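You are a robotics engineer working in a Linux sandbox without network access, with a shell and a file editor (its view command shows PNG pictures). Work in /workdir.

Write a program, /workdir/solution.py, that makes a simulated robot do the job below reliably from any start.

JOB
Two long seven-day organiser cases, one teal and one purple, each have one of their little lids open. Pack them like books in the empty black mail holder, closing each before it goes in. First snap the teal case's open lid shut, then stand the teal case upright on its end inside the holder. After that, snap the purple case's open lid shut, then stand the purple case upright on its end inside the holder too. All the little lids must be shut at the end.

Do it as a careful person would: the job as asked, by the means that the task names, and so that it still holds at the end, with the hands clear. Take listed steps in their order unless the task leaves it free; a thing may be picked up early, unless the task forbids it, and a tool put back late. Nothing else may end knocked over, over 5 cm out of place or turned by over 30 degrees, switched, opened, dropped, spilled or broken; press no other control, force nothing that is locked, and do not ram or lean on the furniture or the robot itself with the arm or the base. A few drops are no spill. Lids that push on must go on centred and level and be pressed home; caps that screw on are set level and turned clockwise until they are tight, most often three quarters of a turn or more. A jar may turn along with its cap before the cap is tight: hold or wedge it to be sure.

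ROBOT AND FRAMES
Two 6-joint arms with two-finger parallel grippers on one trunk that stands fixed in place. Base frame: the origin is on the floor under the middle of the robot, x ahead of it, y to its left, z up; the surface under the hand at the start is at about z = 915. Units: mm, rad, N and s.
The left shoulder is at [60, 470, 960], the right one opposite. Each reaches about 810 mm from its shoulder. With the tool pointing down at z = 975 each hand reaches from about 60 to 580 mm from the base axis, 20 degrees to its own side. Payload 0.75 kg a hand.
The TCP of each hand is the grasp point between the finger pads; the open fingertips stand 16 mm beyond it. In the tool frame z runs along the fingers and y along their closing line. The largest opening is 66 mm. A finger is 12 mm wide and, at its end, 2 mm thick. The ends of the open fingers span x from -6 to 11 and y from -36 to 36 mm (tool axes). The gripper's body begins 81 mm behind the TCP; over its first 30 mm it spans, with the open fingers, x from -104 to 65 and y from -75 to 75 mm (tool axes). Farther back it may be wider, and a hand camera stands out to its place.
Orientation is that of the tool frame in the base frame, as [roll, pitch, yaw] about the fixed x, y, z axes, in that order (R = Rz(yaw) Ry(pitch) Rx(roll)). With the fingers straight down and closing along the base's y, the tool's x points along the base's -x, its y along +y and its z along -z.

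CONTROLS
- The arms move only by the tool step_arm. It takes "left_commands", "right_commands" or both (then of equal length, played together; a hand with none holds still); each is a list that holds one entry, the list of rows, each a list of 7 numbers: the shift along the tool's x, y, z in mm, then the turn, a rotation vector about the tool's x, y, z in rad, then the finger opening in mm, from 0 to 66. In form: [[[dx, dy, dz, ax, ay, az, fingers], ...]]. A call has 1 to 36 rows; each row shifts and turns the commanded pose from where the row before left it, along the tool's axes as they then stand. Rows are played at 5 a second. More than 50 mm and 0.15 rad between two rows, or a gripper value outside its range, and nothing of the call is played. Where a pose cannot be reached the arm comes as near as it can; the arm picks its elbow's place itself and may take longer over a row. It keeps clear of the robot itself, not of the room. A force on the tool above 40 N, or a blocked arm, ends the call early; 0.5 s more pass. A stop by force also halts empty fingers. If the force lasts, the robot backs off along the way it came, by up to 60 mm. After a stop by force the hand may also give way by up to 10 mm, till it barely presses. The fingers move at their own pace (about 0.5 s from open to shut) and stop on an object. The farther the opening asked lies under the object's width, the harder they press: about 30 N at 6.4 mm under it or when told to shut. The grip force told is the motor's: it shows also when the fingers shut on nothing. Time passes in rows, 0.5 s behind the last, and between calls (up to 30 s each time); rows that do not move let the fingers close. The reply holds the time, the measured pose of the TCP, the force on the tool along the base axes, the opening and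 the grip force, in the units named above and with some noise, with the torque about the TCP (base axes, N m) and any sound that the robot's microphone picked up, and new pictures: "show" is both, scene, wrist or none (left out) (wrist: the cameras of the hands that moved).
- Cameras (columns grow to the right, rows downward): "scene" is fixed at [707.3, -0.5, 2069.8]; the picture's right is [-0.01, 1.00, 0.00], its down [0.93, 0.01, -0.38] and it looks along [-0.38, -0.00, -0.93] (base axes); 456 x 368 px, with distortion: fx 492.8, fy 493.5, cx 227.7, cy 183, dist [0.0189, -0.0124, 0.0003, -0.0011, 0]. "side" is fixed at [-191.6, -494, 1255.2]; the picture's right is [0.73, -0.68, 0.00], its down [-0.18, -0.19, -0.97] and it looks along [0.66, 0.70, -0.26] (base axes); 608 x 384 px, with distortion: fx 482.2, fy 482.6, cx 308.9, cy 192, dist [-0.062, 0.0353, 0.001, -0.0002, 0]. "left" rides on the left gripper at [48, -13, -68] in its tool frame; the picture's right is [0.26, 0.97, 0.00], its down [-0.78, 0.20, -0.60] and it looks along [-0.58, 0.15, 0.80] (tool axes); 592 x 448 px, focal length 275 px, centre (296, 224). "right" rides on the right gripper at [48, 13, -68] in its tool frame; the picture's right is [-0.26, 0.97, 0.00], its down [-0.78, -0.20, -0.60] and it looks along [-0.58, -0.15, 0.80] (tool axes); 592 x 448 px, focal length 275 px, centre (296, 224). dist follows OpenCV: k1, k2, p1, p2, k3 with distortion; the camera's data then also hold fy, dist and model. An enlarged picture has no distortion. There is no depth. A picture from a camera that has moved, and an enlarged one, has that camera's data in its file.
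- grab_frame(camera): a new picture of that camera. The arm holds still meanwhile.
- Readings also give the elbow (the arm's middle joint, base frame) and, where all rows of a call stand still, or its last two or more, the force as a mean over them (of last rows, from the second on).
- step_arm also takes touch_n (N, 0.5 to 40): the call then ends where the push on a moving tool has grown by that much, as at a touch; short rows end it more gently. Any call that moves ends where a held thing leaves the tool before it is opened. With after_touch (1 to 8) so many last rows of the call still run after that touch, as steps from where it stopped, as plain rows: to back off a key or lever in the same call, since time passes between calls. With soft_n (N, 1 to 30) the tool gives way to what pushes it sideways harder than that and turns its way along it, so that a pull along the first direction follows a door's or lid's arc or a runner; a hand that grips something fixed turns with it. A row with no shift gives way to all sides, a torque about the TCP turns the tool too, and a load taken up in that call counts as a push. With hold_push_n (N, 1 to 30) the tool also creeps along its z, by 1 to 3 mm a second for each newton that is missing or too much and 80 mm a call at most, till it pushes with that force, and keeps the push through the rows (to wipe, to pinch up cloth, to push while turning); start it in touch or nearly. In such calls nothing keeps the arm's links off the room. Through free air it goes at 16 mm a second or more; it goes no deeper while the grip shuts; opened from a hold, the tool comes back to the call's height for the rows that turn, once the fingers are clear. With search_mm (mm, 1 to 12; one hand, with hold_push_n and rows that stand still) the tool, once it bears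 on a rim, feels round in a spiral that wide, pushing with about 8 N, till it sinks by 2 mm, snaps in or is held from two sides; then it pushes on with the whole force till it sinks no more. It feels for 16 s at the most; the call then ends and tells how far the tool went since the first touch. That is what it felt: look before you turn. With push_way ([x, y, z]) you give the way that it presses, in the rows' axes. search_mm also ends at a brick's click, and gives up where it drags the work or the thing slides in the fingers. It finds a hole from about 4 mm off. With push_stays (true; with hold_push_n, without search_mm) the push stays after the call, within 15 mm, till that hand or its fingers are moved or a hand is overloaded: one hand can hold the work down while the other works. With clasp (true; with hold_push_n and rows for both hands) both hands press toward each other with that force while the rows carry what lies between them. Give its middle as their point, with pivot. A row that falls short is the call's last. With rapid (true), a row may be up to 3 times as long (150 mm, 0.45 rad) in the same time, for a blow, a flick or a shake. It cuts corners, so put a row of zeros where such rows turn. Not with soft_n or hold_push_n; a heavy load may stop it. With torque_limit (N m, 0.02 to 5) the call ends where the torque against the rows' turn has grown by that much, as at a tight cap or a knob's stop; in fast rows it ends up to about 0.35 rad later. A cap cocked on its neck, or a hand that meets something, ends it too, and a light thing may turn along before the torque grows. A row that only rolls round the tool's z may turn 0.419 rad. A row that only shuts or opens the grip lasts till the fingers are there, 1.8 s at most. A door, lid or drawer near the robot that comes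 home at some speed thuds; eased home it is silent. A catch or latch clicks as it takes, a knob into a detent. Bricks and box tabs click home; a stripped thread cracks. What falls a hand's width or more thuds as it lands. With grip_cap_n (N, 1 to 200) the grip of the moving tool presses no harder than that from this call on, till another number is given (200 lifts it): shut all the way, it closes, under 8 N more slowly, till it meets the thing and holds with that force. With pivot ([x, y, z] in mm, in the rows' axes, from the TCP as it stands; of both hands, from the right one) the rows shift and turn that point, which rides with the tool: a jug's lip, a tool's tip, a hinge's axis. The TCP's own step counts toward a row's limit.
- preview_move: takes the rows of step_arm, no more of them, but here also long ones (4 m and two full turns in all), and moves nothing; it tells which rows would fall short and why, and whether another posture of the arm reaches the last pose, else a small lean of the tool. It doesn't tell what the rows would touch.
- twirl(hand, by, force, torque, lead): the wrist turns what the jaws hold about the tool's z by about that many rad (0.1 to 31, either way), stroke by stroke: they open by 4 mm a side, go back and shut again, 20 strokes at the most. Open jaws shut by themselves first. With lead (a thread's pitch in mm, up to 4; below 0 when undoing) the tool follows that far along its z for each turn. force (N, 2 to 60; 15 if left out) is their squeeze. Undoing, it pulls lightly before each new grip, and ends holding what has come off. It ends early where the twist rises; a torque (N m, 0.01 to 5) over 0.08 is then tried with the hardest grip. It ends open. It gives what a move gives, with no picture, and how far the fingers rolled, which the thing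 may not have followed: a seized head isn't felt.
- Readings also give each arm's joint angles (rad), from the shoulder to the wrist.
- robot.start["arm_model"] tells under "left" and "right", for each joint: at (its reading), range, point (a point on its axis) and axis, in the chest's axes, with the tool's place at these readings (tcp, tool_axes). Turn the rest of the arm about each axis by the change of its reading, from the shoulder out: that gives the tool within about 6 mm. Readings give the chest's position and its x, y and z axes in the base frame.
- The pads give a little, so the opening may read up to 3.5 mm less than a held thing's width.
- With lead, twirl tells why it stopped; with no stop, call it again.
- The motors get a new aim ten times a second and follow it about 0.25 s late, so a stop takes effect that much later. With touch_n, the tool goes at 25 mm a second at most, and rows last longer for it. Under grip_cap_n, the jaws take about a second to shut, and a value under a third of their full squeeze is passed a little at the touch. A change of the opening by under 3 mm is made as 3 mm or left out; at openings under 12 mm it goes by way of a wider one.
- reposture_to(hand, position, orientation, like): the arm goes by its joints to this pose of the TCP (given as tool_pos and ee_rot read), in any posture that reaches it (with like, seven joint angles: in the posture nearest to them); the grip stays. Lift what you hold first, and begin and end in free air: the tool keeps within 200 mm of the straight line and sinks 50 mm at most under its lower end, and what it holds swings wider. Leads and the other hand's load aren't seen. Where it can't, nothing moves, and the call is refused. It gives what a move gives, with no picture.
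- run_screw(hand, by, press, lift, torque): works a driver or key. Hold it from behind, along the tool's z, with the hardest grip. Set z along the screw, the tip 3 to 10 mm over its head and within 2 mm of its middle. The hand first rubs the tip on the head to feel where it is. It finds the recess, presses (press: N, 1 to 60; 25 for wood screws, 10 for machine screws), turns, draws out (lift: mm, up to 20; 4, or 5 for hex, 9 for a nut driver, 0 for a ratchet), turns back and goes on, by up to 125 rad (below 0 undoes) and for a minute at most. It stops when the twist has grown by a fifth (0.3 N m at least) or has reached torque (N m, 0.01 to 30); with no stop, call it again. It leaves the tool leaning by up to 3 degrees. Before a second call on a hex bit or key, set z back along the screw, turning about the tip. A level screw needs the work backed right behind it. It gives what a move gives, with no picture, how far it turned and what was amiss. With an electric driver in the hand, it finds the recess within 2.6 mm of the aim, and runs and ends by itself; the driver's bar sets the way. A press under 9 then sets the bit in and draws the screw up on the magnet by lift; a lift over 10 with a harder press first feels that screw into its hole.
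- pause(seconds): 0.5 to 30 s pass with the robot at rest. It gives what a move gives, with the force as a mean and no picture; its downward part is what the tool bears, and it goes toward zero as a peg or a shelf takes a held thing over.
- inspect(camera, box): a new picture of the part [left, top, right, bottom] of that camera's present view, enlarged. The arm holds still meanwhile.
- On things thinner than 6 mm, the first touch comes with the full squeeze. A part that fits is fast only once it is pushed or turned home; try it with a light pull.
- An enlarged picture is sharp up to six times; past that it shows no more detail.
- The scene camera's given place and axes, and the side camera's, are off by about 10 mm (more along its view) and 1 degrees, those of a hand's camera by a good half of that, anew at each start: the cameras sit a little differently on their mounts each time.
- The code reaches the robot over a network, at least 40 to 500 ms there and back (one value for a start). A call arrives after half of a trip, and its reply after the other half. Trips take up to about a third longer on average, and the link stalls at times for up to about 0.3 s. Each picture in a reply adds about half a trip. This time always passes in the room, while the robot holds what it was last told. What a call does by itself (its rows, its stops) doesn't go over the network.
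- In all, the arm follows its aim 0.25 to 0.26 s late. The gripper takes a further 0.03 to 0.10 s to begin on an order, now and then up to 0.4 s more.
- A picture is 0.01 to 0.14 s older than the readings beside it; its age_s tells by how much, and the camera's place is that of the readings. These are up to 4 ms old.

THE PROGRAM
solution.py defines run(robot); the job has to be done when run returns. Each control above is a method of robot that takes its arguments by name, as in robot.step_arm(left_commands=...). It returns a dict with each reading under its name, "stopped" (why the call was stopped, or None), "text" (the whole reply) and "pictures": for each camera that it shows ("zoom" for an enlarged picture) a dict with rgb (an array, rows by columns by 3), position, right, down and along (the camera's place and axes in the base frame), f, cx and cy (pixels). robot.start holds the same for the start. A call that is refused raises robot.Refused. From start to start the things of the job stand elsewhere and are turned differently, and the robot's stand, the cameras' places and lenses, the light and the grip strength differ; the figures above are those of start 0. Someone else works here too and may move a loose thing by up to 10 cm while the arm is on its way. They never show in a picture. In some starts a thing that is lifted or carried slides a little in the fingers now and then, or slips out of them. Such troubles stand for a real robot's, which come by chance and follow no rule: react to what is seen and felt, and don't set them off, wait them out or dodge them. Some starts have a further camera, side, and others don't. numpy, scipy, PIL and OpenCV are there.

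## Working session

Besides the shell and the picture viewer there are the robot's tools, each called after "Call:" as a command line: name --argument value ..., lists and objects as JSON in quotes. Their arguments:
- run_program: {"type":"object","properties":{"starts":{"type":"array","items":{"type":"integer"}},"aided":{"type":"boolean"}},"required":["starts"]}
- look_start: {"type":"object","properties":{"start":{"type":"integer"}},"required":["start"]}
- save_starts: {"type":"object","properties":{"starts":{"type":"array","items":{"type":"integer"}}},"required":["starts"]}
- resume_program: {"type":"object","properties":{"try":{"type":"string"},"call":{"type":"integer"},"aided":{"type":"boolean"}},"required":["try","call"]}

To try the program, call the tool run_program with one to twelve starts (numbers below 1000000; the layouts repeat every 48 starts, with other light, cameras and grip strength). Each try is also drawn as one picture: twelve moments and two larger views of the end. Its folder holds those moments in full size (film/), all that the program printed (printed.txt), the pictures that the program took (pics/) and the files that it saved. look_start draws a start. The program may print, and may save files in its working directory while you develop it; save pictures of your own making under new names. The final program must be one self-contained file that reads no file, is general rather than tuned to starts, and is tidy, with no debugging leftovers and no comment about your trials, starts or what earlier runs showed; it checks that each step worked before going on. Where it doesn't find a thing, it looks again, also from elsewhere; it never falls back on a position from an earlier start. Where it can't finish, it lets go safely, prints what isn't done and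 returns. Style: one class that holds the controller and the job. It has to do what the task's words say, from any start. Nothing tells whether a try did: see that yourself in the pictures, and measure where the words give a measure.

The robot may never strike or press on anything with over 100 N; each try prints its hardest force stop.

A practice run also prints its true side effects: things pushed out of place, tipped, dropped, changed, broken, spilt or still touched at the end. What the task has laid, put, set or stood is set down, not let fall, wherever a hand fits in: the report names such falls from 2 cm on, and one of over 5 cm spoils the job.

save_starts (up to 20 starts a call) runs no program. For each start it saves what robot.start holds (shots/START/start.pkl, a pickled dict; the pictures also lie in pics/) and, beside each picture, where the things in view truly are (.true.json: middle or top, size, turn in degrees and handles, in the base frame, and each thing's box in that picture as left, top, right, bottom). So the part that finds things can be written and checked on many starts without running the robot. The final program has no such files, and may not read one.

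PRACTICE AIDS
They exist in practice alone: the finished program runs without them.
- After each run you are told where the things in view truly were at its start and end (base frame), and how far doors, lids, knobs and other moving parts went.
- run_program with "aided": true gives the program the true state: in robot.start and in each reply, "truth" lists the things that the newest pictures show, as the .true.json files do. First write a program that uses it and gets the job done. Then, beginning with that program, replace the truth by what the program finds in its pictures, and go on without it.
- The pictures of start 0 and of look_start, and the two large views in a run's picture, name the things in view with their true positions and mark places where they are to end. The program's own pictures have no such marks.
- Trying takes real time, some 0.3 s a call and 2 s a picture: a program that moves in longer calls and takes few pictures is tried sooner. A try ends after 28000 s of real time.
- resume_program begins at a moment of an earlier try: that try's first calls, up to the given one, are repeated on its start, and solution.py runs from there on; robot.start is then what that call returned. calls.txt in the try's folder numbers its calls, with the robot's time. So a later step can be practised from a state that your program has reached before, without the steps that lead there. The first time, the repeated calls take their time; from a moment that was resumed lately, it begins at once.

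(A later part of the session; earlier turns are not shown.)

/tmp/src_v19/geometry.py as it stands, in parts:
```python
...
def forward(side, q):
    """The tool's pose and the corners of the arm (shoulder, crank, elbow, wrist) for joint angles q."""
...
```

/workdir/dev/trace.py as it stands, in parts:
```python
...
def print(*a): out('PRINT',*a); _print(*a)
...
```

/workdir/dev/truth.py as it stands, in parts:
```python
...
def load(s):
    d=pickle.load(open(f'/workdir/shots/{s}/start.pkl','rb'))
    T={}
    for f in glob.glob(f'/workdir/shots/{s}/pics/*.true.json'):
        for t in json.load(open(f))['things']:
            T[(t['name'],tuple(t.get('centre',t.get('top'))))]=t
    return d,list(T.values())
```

```bash
cd /workdir; export OMP_NUM_THREADS=1 OPENBLAS_NUM_THREADS=1; cat > /tmp/fr2.py <<'E'
import pickle
exec(open('/workdir/src/geometry.py').read())
np.set_printoptions(suppress=True,linewidth=200,precision=2)
D=pickle.load(open('/tmp/fr.pkl','rb'))
def Jw(side,q):
    w=forward(side,q+1e-4*np.eye(7,6))[1][3]; return ((w[:3]-w[6])/1e-4/1000)
for run in('019_start360',):
  for r in D[run]:
    if r['side']=='right' and not r['push'] and r['i']>128:
        print(r['i'],r['q'][1:3],(r['q']-r['q0'])*100,'F',round(np.linalg.norm(r['F'])),'M',r['M'],'tw',Jw('right',r['q'])@r['F'],'STOP'*bool(r['stop']))
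E
timeout 500 python /tmp/fr2.py
```

```text
135 [-0.07  1.45] [-33.5  19.9 -20.1   5.5 -15.2 -16.9] F 16 M [-0.38 -0.12  0.  ] tw [ 0.34 -1.76  1.92] 
136 [0.07 1.27] [-26.7  14.6 -17.8   4.4 -14.5 -12.6] F 19 M [-0.41  0.04  0.03] tw [ 0.09 -2.15  1.88] 
137 [0.35 1.07] [-26.2  27.4 -19.7  19.4 -28.6 -15.4] F 10 M [-0.44  0.1   0.07] tw [ 0.61 -2.09  0.14] 
138 [0.59 0.9 ] [-22.2  24.5 -17.5  17.3 -25.5 -14.3] F 26 M [-0.32  0.13  0.16] tw [ 0.01 -2.61  1.39] 
139 [0.69 0.98] [ -1.9  10.1   8.1   1.7 -13.1  -8.9] F 9 M [-0.3   0.17  0.2 ] tw [ 0.33 -2.73 -2.23] 
140 [0.69 1.  ] [-0.2  0.   2.6 -0.7 -0.1 -0.3] F 29 M [-0.17  0.29  0.16] tw [-0.56  3.29 -1.77] 
141 [0.69 1.  ] [ 0.  -0.5 -0.2 -0.7 -0.2  1. ] F 9 M [ 0.23 -0.15 -0.14] tw [-0.    4.52  2.75] 
142 [0.69 0.99] [ 0.   0.  -0.7 -0.2  0.5  0. ] F 9 M [ 0.3  -0.16 -0.12] tw [-0.24  3.89  2.59] 
144 [0.69 0.99] [-0.1 -0.2  0.  -0.1  0.   0. ] F 6 M [ 0.05  0.05 -0.02] tw [0.38 3.42 1.54] 
148 [0.74 0.93] [ 2.6  5.4 -6.4 -4.9 -2.1  1.1] F 27 M [-0.26  0.18  0.15] tw [ 0.01 -2.71  1.5 ] 
149 [0.77 0.9 ] [ 0.   2.6 -2.8  1.   1.4 -0.7] F 30 M [ 0.17 -0.29 -0.12] tw [ 0.44 -2.13  2.01] 
150 [0.77 0.92] [-0.5  0.   1.5  0.4 -1.6 -0.4] F 31 M [-0.36  0.16  0.14] tw [ 0.21  3.48 -1.55] 
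151 [0.76 0.92] [ 0.1 -1.   0.7 -0.9  0.   0.2] F 33 M [-0.1   0.19  0.09] tw [-0.59  4.56 -1.15] 
153 [0.76 0.91] [ 1.1  0.5 -1.5 -1.9  0.2  3.5] F 26 M [-0.12  0.18  0.09] tw [ 0.01 -2.56  1.45] 
154 [0.78 0.89] [ 0.   1.6 -1.6  0.8  0.  -1.8] F 28 M [-0.16  0.02  0.08] tw [ 0.46 -2.06  1.83] 
155 [0.78 0.89] [-0.4  0.  -0.2 -0.5  0.   0.4] F 3 M [-0.03  0.03 -0.02] tw [ 0.23 -0.27  0.14] 
156 [0.78 0.9 ] [ 0.   0.   0.9  0.7 -0.7  0.2] F 8 M [ 0.22 -0.15 -0.08] tw [0.4  2.25 0.42] 
157 [0.9  0.73] [  1.6  12.7 -16.4  -2.9   3.2   4.2] F 34 M [ 0.33 -0.18 -0.17] tw [-0.26 -1.88  1.8 ] 
158 [0.91 0.73] [ 0.   0.4 -0.9 -0.6  0.7  0.3] F 31 M [ 0.39 -0.17 -0.11] tw [-0.35 -3.59  0.65] 
159 [0.92 0.54] [  0.2   1.4 -18.8  -5.   16.9   7.5] F 37 M [ 0.29 -0.14 -0.09] tw [ 0.34 -1.92  0.96] 
163 [0.92 0.53] [-0.7  0.1 -1.3 -3.9  0.3  5.9] F 21 M [-0.21  0.19  0.05] tw [0.07 2.31 0.1 ] 
165 [0.9 0.6] [-0.2 -2.6  7.4 -3.3 -3.5  3.2] F 37 M [ 0.19 -0.29 -0.1 ] tw [ 0.54 -1.86  1.31] STOP
166 [0.93 0.5 ] [ 0.2  3.5 -9.8  2.6  4.8 -2.6] F 35 M [ 0.11 -0.25 -0.12] tw [ 0.12 -1.82  0.7 ] 
167 [0.91 0.54] [ 0.  -2.1  4.  -4.9 -0.9  4.3] F 36 M [ 0.15 -0.23 -0.11] tw [ 0.36 -1.53  1.12] STOP
168 [0.92 0.53] [ 0.   0.5 -1.   5.8 -0.4 -5.2] F 36 M [ 0.09 -0.23 -0.14] tw [ 0.97 -1.41  1.13] 
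169 [0.9  0.57] [ 0.  -1.7  3.8 -2.3 -2.1  2.8] F 36 M [ 0.13 -0.23 -0.14] tw [ 0.3  -2.12  0.95] STOP
170 [0.92 0.53] [ 0.   1.7 -4.   3.   2.1 -3.5] F 37 M [ 0.17 -0.25 -0.12] tw [ 0.37 -1.84  0.93] 
171 [0.93 0.51] [ 0.   1.1 -1.8  4.   1.1 -4.9] F 14 M [-0.48  0.19  0.09] tw [-0.25 -1.41 -1.35] 
173 [0.94 0.5 ] [ 0.2  1.2 -1.2 -1.7  1.   1.9] F 12 M [-0.3   0.35  0.09] tw [-0.32 -0.64 -0.85] 
174 [0.92 0.58] [ 0.3 -1.7  8.   0.7 -5.6 -2.2] F 35 M [ 0.2  -0.14 -0.09] tw [ 0.41 -1.23  1.38] STOP
175 [0.93 0.52] [-0.2  0.8 -6.2  1.   3.7  0. ] F 8 M [ 0.02  0.02 -0.02] tw [-0.22  0.04 -0.39] STOP
176 [0.93 0.5 ] [ 0.   0.  -1.6 -1.   2.1  1.4] F 33 M [ 0.2  -0.13 -0.04] tw [ 0.57 -0.54  1.23] 
178 [0.93 0.51] [ 0.   0.   0.9  0.1 -1.4 -0.6] F 15 M [-0.46  0.17  0.07] tw [ 0.15 -1.48 -1.43] 
179 [0.92 0.54] [ 0.  -0.7  3.3 -0.1 -1.7 -0.7] F 32 M [ 0.24 -0.1  -0.09] tw [-0.22 -0.67  1.35] STOP
180 [0.93 0.51] [ 0.   0.2 -3.   0.5  2.1  0.7] F 23 M [ 0.17 -0.2  -0.1 ] tw [0.54 0.84 1.5 ] 
181 [0.93 0.51] [ 0.   0.   0.  -1.1  0.   0.9] F 24 M [-0.01  0.05  0.01] tw [-0.49 -1.21  0.55] 
183 [0.93 0.51] [ 0.   0.  -0.7  0.6  0.8 -0.2] F 30 M [ 0.16 -0.28 -0.16] tw [ 0.32 -1.53  0.62] 
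184 [0.94 0.51] [ 0.   1.2  0.2  0.1 -0.5 -0.7] F 23 M [-0.24  0.23  0.11] tw [-0.22 -2.44 -0.15] 
185 [0.94 0.49] [ 0.   0.4 -1.8 -0.5  0.4  0.9] F 8 M [-0.2   0.21  0.09] tw [-0.14  2.46  1.54] 
186 [0.93 0.54] [ 0.  -0.7  5.1  0.4 -3.2 -1.4] F 33 M [ 0.25 -0.13 -0.06] tw [ 0.16 -0.47  1.45] STOP
187 [0.93 0.53] [ 0.2 -0.2 -1.2 -0.4  1.6  1.1] F 7 M [-0.04  0.07  0.02] tw [ 0.21 -0.39  0.18] STOP
188 [0.93 0.49] [ 0.   0.2 -3.5  0.2  1.9  0.3] F 8 M [-0.32  0.06  0.03] tw [ 0.57 -0.86 -0.06] 
190 [0.93 0.53] [-0.2 -0.2  3.3  0.3 -2.3 -1.4] F 24 M [-0.45  0.17  0.08] tw [ 0.9   0.8  -0.78] 
191 [0.93 0.49] [ 0.   0.2 -3.7 -0.1  2.7  1.4] F 30 M [ 0.28 -0.11 -0.09] tw [ 0.46 -0.23  1.21] 
192 [0.94 0.49] [ 0.   0.1 -0.1 -0.9 -0.4 -0.2] F 27 M [ 0.27 -0.14 -0.06] tw [-0.88 -2.01  0.18] 
193 [0.94 0.51] [ 0.2  0.   1.9  0.2 -1.2  0. ] F 19 M [-0.45  0.17  0.13] tw [-0.31 -0.24 -0.99] 
194 [0.92 0.59] [ 0.  -1.3  8.   1.5 -5.2 -2.4] F 32 M [ 0.23 -0.12 -0.06] tw [-0.35 -0.33  1.74] STOP
```

```bash
cd /workdir; cut -c1-190 runs/019_start353/trace.txt | grep -v "lens #\|press 2 " | sed 's/ skew([^)]*)//' | head -130
```

```text
survey  #0 t=0
  found teal #2 True (351 197 915|0.1 -0.1 23.2) {3: 70}  210/253,101/285 
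  found purple #2 True (454 107 914|0.0 -0.1 50.4) {5: 70}  232/290,84/280 
   REALIGNED #2
  found holder #4 None (281 297 915|0.1 0.4 44.9) {}  182/198,125/204 
  found holder #16 None (284 297 915|0.0 0.2 45.3) {}  167/243,125/233 
  found teal #16 True (367 199 914|-0.0 0.2 23.5) {3: 70}  217/237,211/223 
  found purple #16 True (461 117 915|-0.0 0.2 50.8) {5: 70}  225/246,222/291 
drag teal #16 t=35
  stroke 0s left risk 0.0 z[ 0.  0. -1.] x[1. 0. 0.] at [65.   3.9 53. ] [-13.3 -26.9   0.1]
   look #26 h:118/168,99/188,53/69 t:107/138,204/219,163/193 p:197/228,223/282,106/138
   look #30 h:6/8 t:53/67 p:62/66
   press 7 #34 (-1 1 -6|-0.1 -0.3 0.0) [1.1, 0.2, 8.0]
   press 7 #35 (-10 -22 0|0.0 -0.4 -0.1) [-6.8, 10.2, 11.1]
   press 7 #36 (-2 -5 0|-0.0 -0.0 0.0) [-7.4, 11.0, 11.9]
   look #44 h:115/168,100/181,51/66 t:131/149,224/236,172/197 p:189/221,219/280,116/133
shut_lid teal #44 t=96
  stroke 0s left risk 0.6 z[ 0.  0. -1.] x[1. 0. 0.] at [ -3. -15.  53.] 
   look #49 h:87/137,97/178,64/86 t:205/215,225/236,218/275 p:217/246,214/281,52/52
   look #53 h:8/10 t:69/94 p:27/27
   look #57 h:2/8 t:62/84 p:35/35
   press 8 #59 (-0 -1 -3|-0.8 -1.1 -0.0) [10.1, -8.0, 13.4]
     ! 60 ['heard'] None
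   press 12 #60 (-0 0 -3|0.0 -0.2 0.1) [-0.5, 2.4, 17.4]
   look #67 h:92/134,108/181,71/89 t:223/242,220/227,240/294 p:218/246,215/278,51/51
take teal #67 t=145
  slots 15s [ 0.   0.4 24.4  2.1  0.4]
  plan_standing 3s left risk 4.7 pick 0.1 face 0 from (-41,-139,-22) grasp [-104.1   -4.    22.9] z[ 0.7  0.  -0.7] x[0.7 0.  0.7] goal (200,-50,-105)
   look #74 h:207/243,141/246,10/10 t:255/272,215/224,69/82 p:232/260,221/281,28/29
   look #77 h:9/9 t:85/92 p:22/22
   move #81 miss (-1 1 -5|0.5 0.2 0.1)
   look #84 h:188/243,117/188,10/10 t:229/237,205/212,131/153 p:209/246,226/280,70/77 slip(1 1 1|0.3 -0.1 -0.6) w49.7
lay_down  #84 t=196
   look #105 h:194/243,141/257,0/0 t:210/259,29/140,121/140 p:223/246,218/283,0/0 slip(1 1 2|-3.4 -1.7 -0.4) w49.4
   look #119 h:198/243,133/257,23/29 t:247/282,99/271,127/141 p:229/246,226/285,0/0 slip(2 1 2|-3.9 -3.8 -0.7) w49.4
   look #124 h:215/243,147/257,19/24 t:234/247,40/229,127/140 p:221/246,224/286,0/0 slip(2 1 2|-4.5 -5.5 -1.2) w49.2
   look #128 h:220/243,137/257,17/21 t:238/246,37/229,129/140 p:224/246,232/287,0/0 slip(2 1 2|-4.9 -6.9 -1.5) w49.2
let_go  #128 t=252
   move #134 miss (-1 -2 -3|-0.5 0.5 -0.4)
   look #137 h:197/243,129/257,23/23 t:269/281,47/257,83/94 p:215/239,232/287,0/0
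take teal #137 t=273
  plan_standing 2s left risk 4.0 pick 0.8 face 0 from (199,-53,-105) grasp [-101.2   -4.    23. ] z[1.  0.  0.3] x[-0.3  0.   1. ] slot [65.3  8.1] facing 80 tilt 15
      q5=1.95@0 m0.25 fH=10@6 own=5@0 cW=10@5
   look #146 h:220/243,150/257,28/28 t:266/281,35/257,38/48 p:217/239,232/287,45/59
   look #148 h:25/25 t:43/53 p:53/66
     ! 152 [] stopped in row 7 (left hand): the held thing left the tool; the commanded pose is now the measured one
PRINT setback: the teal case has slipped out of the fingers
back_off  #152 t=308
survey  #154 t=312
  found teal #165 True (446 425 979|146.5 -93.4 45.1) {}  168/264,6/32 
  found purple #165 True (467 130 915|-0.1 0.2 50.3) {5: 70}  216/239,229/290 
take teal #165 t=332
  plan_standing 2s left risk 3.9 pick 0.1 face 2 from (190,-32,-114) grasp [-99.   0.   1.] z[0. 0. 1.] x[-1. -0.  0.] goal (260,-50,-90)
   look #176 h:202/243,162/257,27/27 t:159/264,4/47,4/204 p:210/239,232/287,127/167
   look #178 h:23/24 t:4/218 p:98/105
PRINT setback: the teal case is not seen where it should be
back_off  #178 t=378
survey  #180 t=386
  found teal #189 True (462 412 947|-144.5 86.5 -9.8) {6: 70}  199/257,57/206 
  found purple #189 True (467 130 915|-0.1 0.1 50.3) {5: 70}  253/283,232/291 
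take teal #189 t=404
  plan_standing 2s left risk 3.0 pick 0.8 face 2 from (192,-53,-107) grasp [-100.9    0.     8.1] z[ 0.9 -0.  -0.4] x[-0.4 -0.  -0.9] slot [ 54.  -26.5] facing -90 tilt -0
      q5=1.90@0 m0.30 fH=15@6 own=5@0 cW=10@4
   look #201 h:194/243,151/257,52/52 t:198/257,62/207,1/48 p:259/283,232/288,34/51
   look #204 h:38/38 t:3/55 p:36/52
PRINT setback: the teal case is not seen where it should be
back_off  #204 t=455
survey  #206 t=462
  found teal #218 True (462 412 947|-144.4 86.5 -9.9) {6: 70}  195/257,57/206 
  found purple #218 True (467 131 915|-0.1 0.1 50.4) {5: 70}  260/283,231/291 
   REALIGNED #218
  found teal #218 True (462 412 947|-144.4 86.5 -9.9) {6: 70}  195/257,56/205 
  found purple #218 True (467 131 915|-0.1 0.1 50.4) {5: 70}  260/283,235/291 
take teal #218 t=486
  plan_standing 3s left risk 3.8 pick 0.1 face 2 from (192,-53,-107) grasp [-104.9    0.     2.1] z[0.3 0.  1. ] x[ 1.  -0.  -0.3] goal (260,-50,-90)
   look #228 h:193/243,170/257,0/0 t:183/245,39/207,42/64 p:256/283,231/286,0/0
   look #230 h:0/0 t:46/71 p:0/0
   move #234 miss (-1 -0 -5|0.1 1.0 -0.4)
   SLID #237
   look #237 h:207/243,167/257,0/0 t:123/173,49/181,28/59 p:258/283,229/286,0/0 slip(7 2 -5|-4.4 7.0 -0.8) w48.2
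lay_down  #237 t=553
   look #242 h:217/243,166/257,0/0 t:148/152,0/169,31/61 p:253/283,231/286,0/0 slip(5 1 -3|-6.2 4.0 -1.0) w48.0
   SLID #246
   look #246 h:201/243,166/257,0/0 t:148/155,0/168,44/62 p:253/283,231/286,0/0 slip(4 1 -1|-9.3 3.9 -1.1) w48.0
   look #251 h:222/243,165/257,0/0 t:139/151,0/169,37/61 p:263/283,231/286,0/0 slip(4 1 -1|-10.9 5.6 -2.1) w47.5
   look #256 h:225/243,155/257,0/0 t:138/151,0/170,40/61 p:256/283,230/286,0/0 slip(4 1 -1|-12.9 7.2 -2.7) w47.3
   look #261 h:218/243,155/257,0/0 t:145/158,0/168,40/61 p:259/283,229/286,0/0 slip(5 1 -1|-14.6 8.6 -3.0) w47.0
   look #265 h:223/243,150/257,0/0 t:141/156,0/169,43/61 p:258/283,230/286,0/0 slip(5 1 -1|-16.0 9.8 -3.1) w47.0
let_go  #265 t=617
   move #270 miss (-3 -0 -4|-0.1 0.8 0.3)
   look #273 h:204/243,157/257,0/0 t:123/182,1/197,43/53 p:257/283,228/286,0/0
take teal #273 t=637
  plan_standing 2s left risk 2.3 pick 0.3 face 2 from (257,-49,-90) grasp [-100.9    0.     8.1] z[ 0.9 -0.  -0.4] x[-0.4 -0.  -0.9] slot [ 54.  -26.5] facing -90 tilt -0
      q5=1.92@0 m0.28 fH=15@6 own=8@0 cW=10@4
   look #284 h:206/243,163/257,30/30 t:171/213,1/197,2/50 p:263/283,233/286,123/138
   look #287 h:30/30 t:1/54 p:152/167
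PRINT setback: the teal case is not seen where it should be
back_off  #287 t=669
survey  #289 t=674
  found teal #302 False (507 462 947|-154.6 64.8 -6.9) {6: 70}   
  found purple #302 True (467 130 915|-0.1 0.1 50.3) {5: 70}  253/283,234/291 
seek teal #302 t=697
   look #310 h:210/243,148/257,35/38 p:255/283,223/280,312/321
  found teal #313 False (507 462 947|-154.6 64.8 -6.9) {6: 70}   
   look #327 h:112/143,115/213,114/137 p:245/283,223/280,0/0
  found teal #330 False (507 462 947|-154.6 64.8 -6.9) {6: 70}   
PRINT setback: the teal case is not to be seen
survey  #333 t=787
  found teal #335 False (507 462 947|-154.6 64.8 -6.9) {6: 70}   
  found purple #335 True (467 131 915|-0.1 0.1 50.3) {5: 70}  259/283,235/291 
seek teal #335 t=787
   look #345 h:211/243,151/257,35/38 p:254/283,223/280,308/321
  found teal #348 False (507 462 947|-154.6 64.8 -6.9) {6: 70}   
   look #362 h:70/95,127/209,121/142 p:248/283,226/280,68/70
  found teal #365 True (509 467 915|0.1 0.2 -46.4) {6: 4}  247/314,0/240,195/204 
shut_lid teal #368 t=876
  stroke 0s left risk 0.6 z[ 0.3 -0.2 -0.9] x[ 0.8 -0.4  0.3] at [ 99.4 -10.5  52.9] 
   look #376 h:206/243,162/257,8/8 p:257/283,232/286,0/0 t:210/247,3/234,210/232
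   look #380 h:5/10 p:0/0 t:25/29
   look #385 h:6/18 p:0/0 t:31/34
   press 8 #389 (0 -2 -6|0.2 -1.7 -0.4) [18.7, 3.5, 13.5]
   press 12 #390 (-0 -1 -0|-0.4 -0.3 -0.1) [6.1, 2.7, 16.5]
   press 16 #391 (0 -0 -0|-0.2 0.5 0.0) [-13.8, 2.4, 16.8]
   press 20 #392 (0 -0 -0|-0.0 0.1 0.0) [-8.8, 1.2, 24.1]
   press 24 #393 (0 -0 -0|0.3 0.4 0.3) [-11.1, 1.1, 28.3]
     ! 394 [] stopped in row 7 (left hand): the force on the tool passed its limit at 40 N (the readings are from after the stop); the commanded pose is now the measured one
   move #396 miss (-0 1 5|0.2 -0.5 0.3)
   look #400 h:207/243,166/257,8/8 p:256/283,232/286,0/0 t:215/254,3/233,209/231
PRINT setback: the lid of the teal case has not snapped shut
survey  #400 t=935
```

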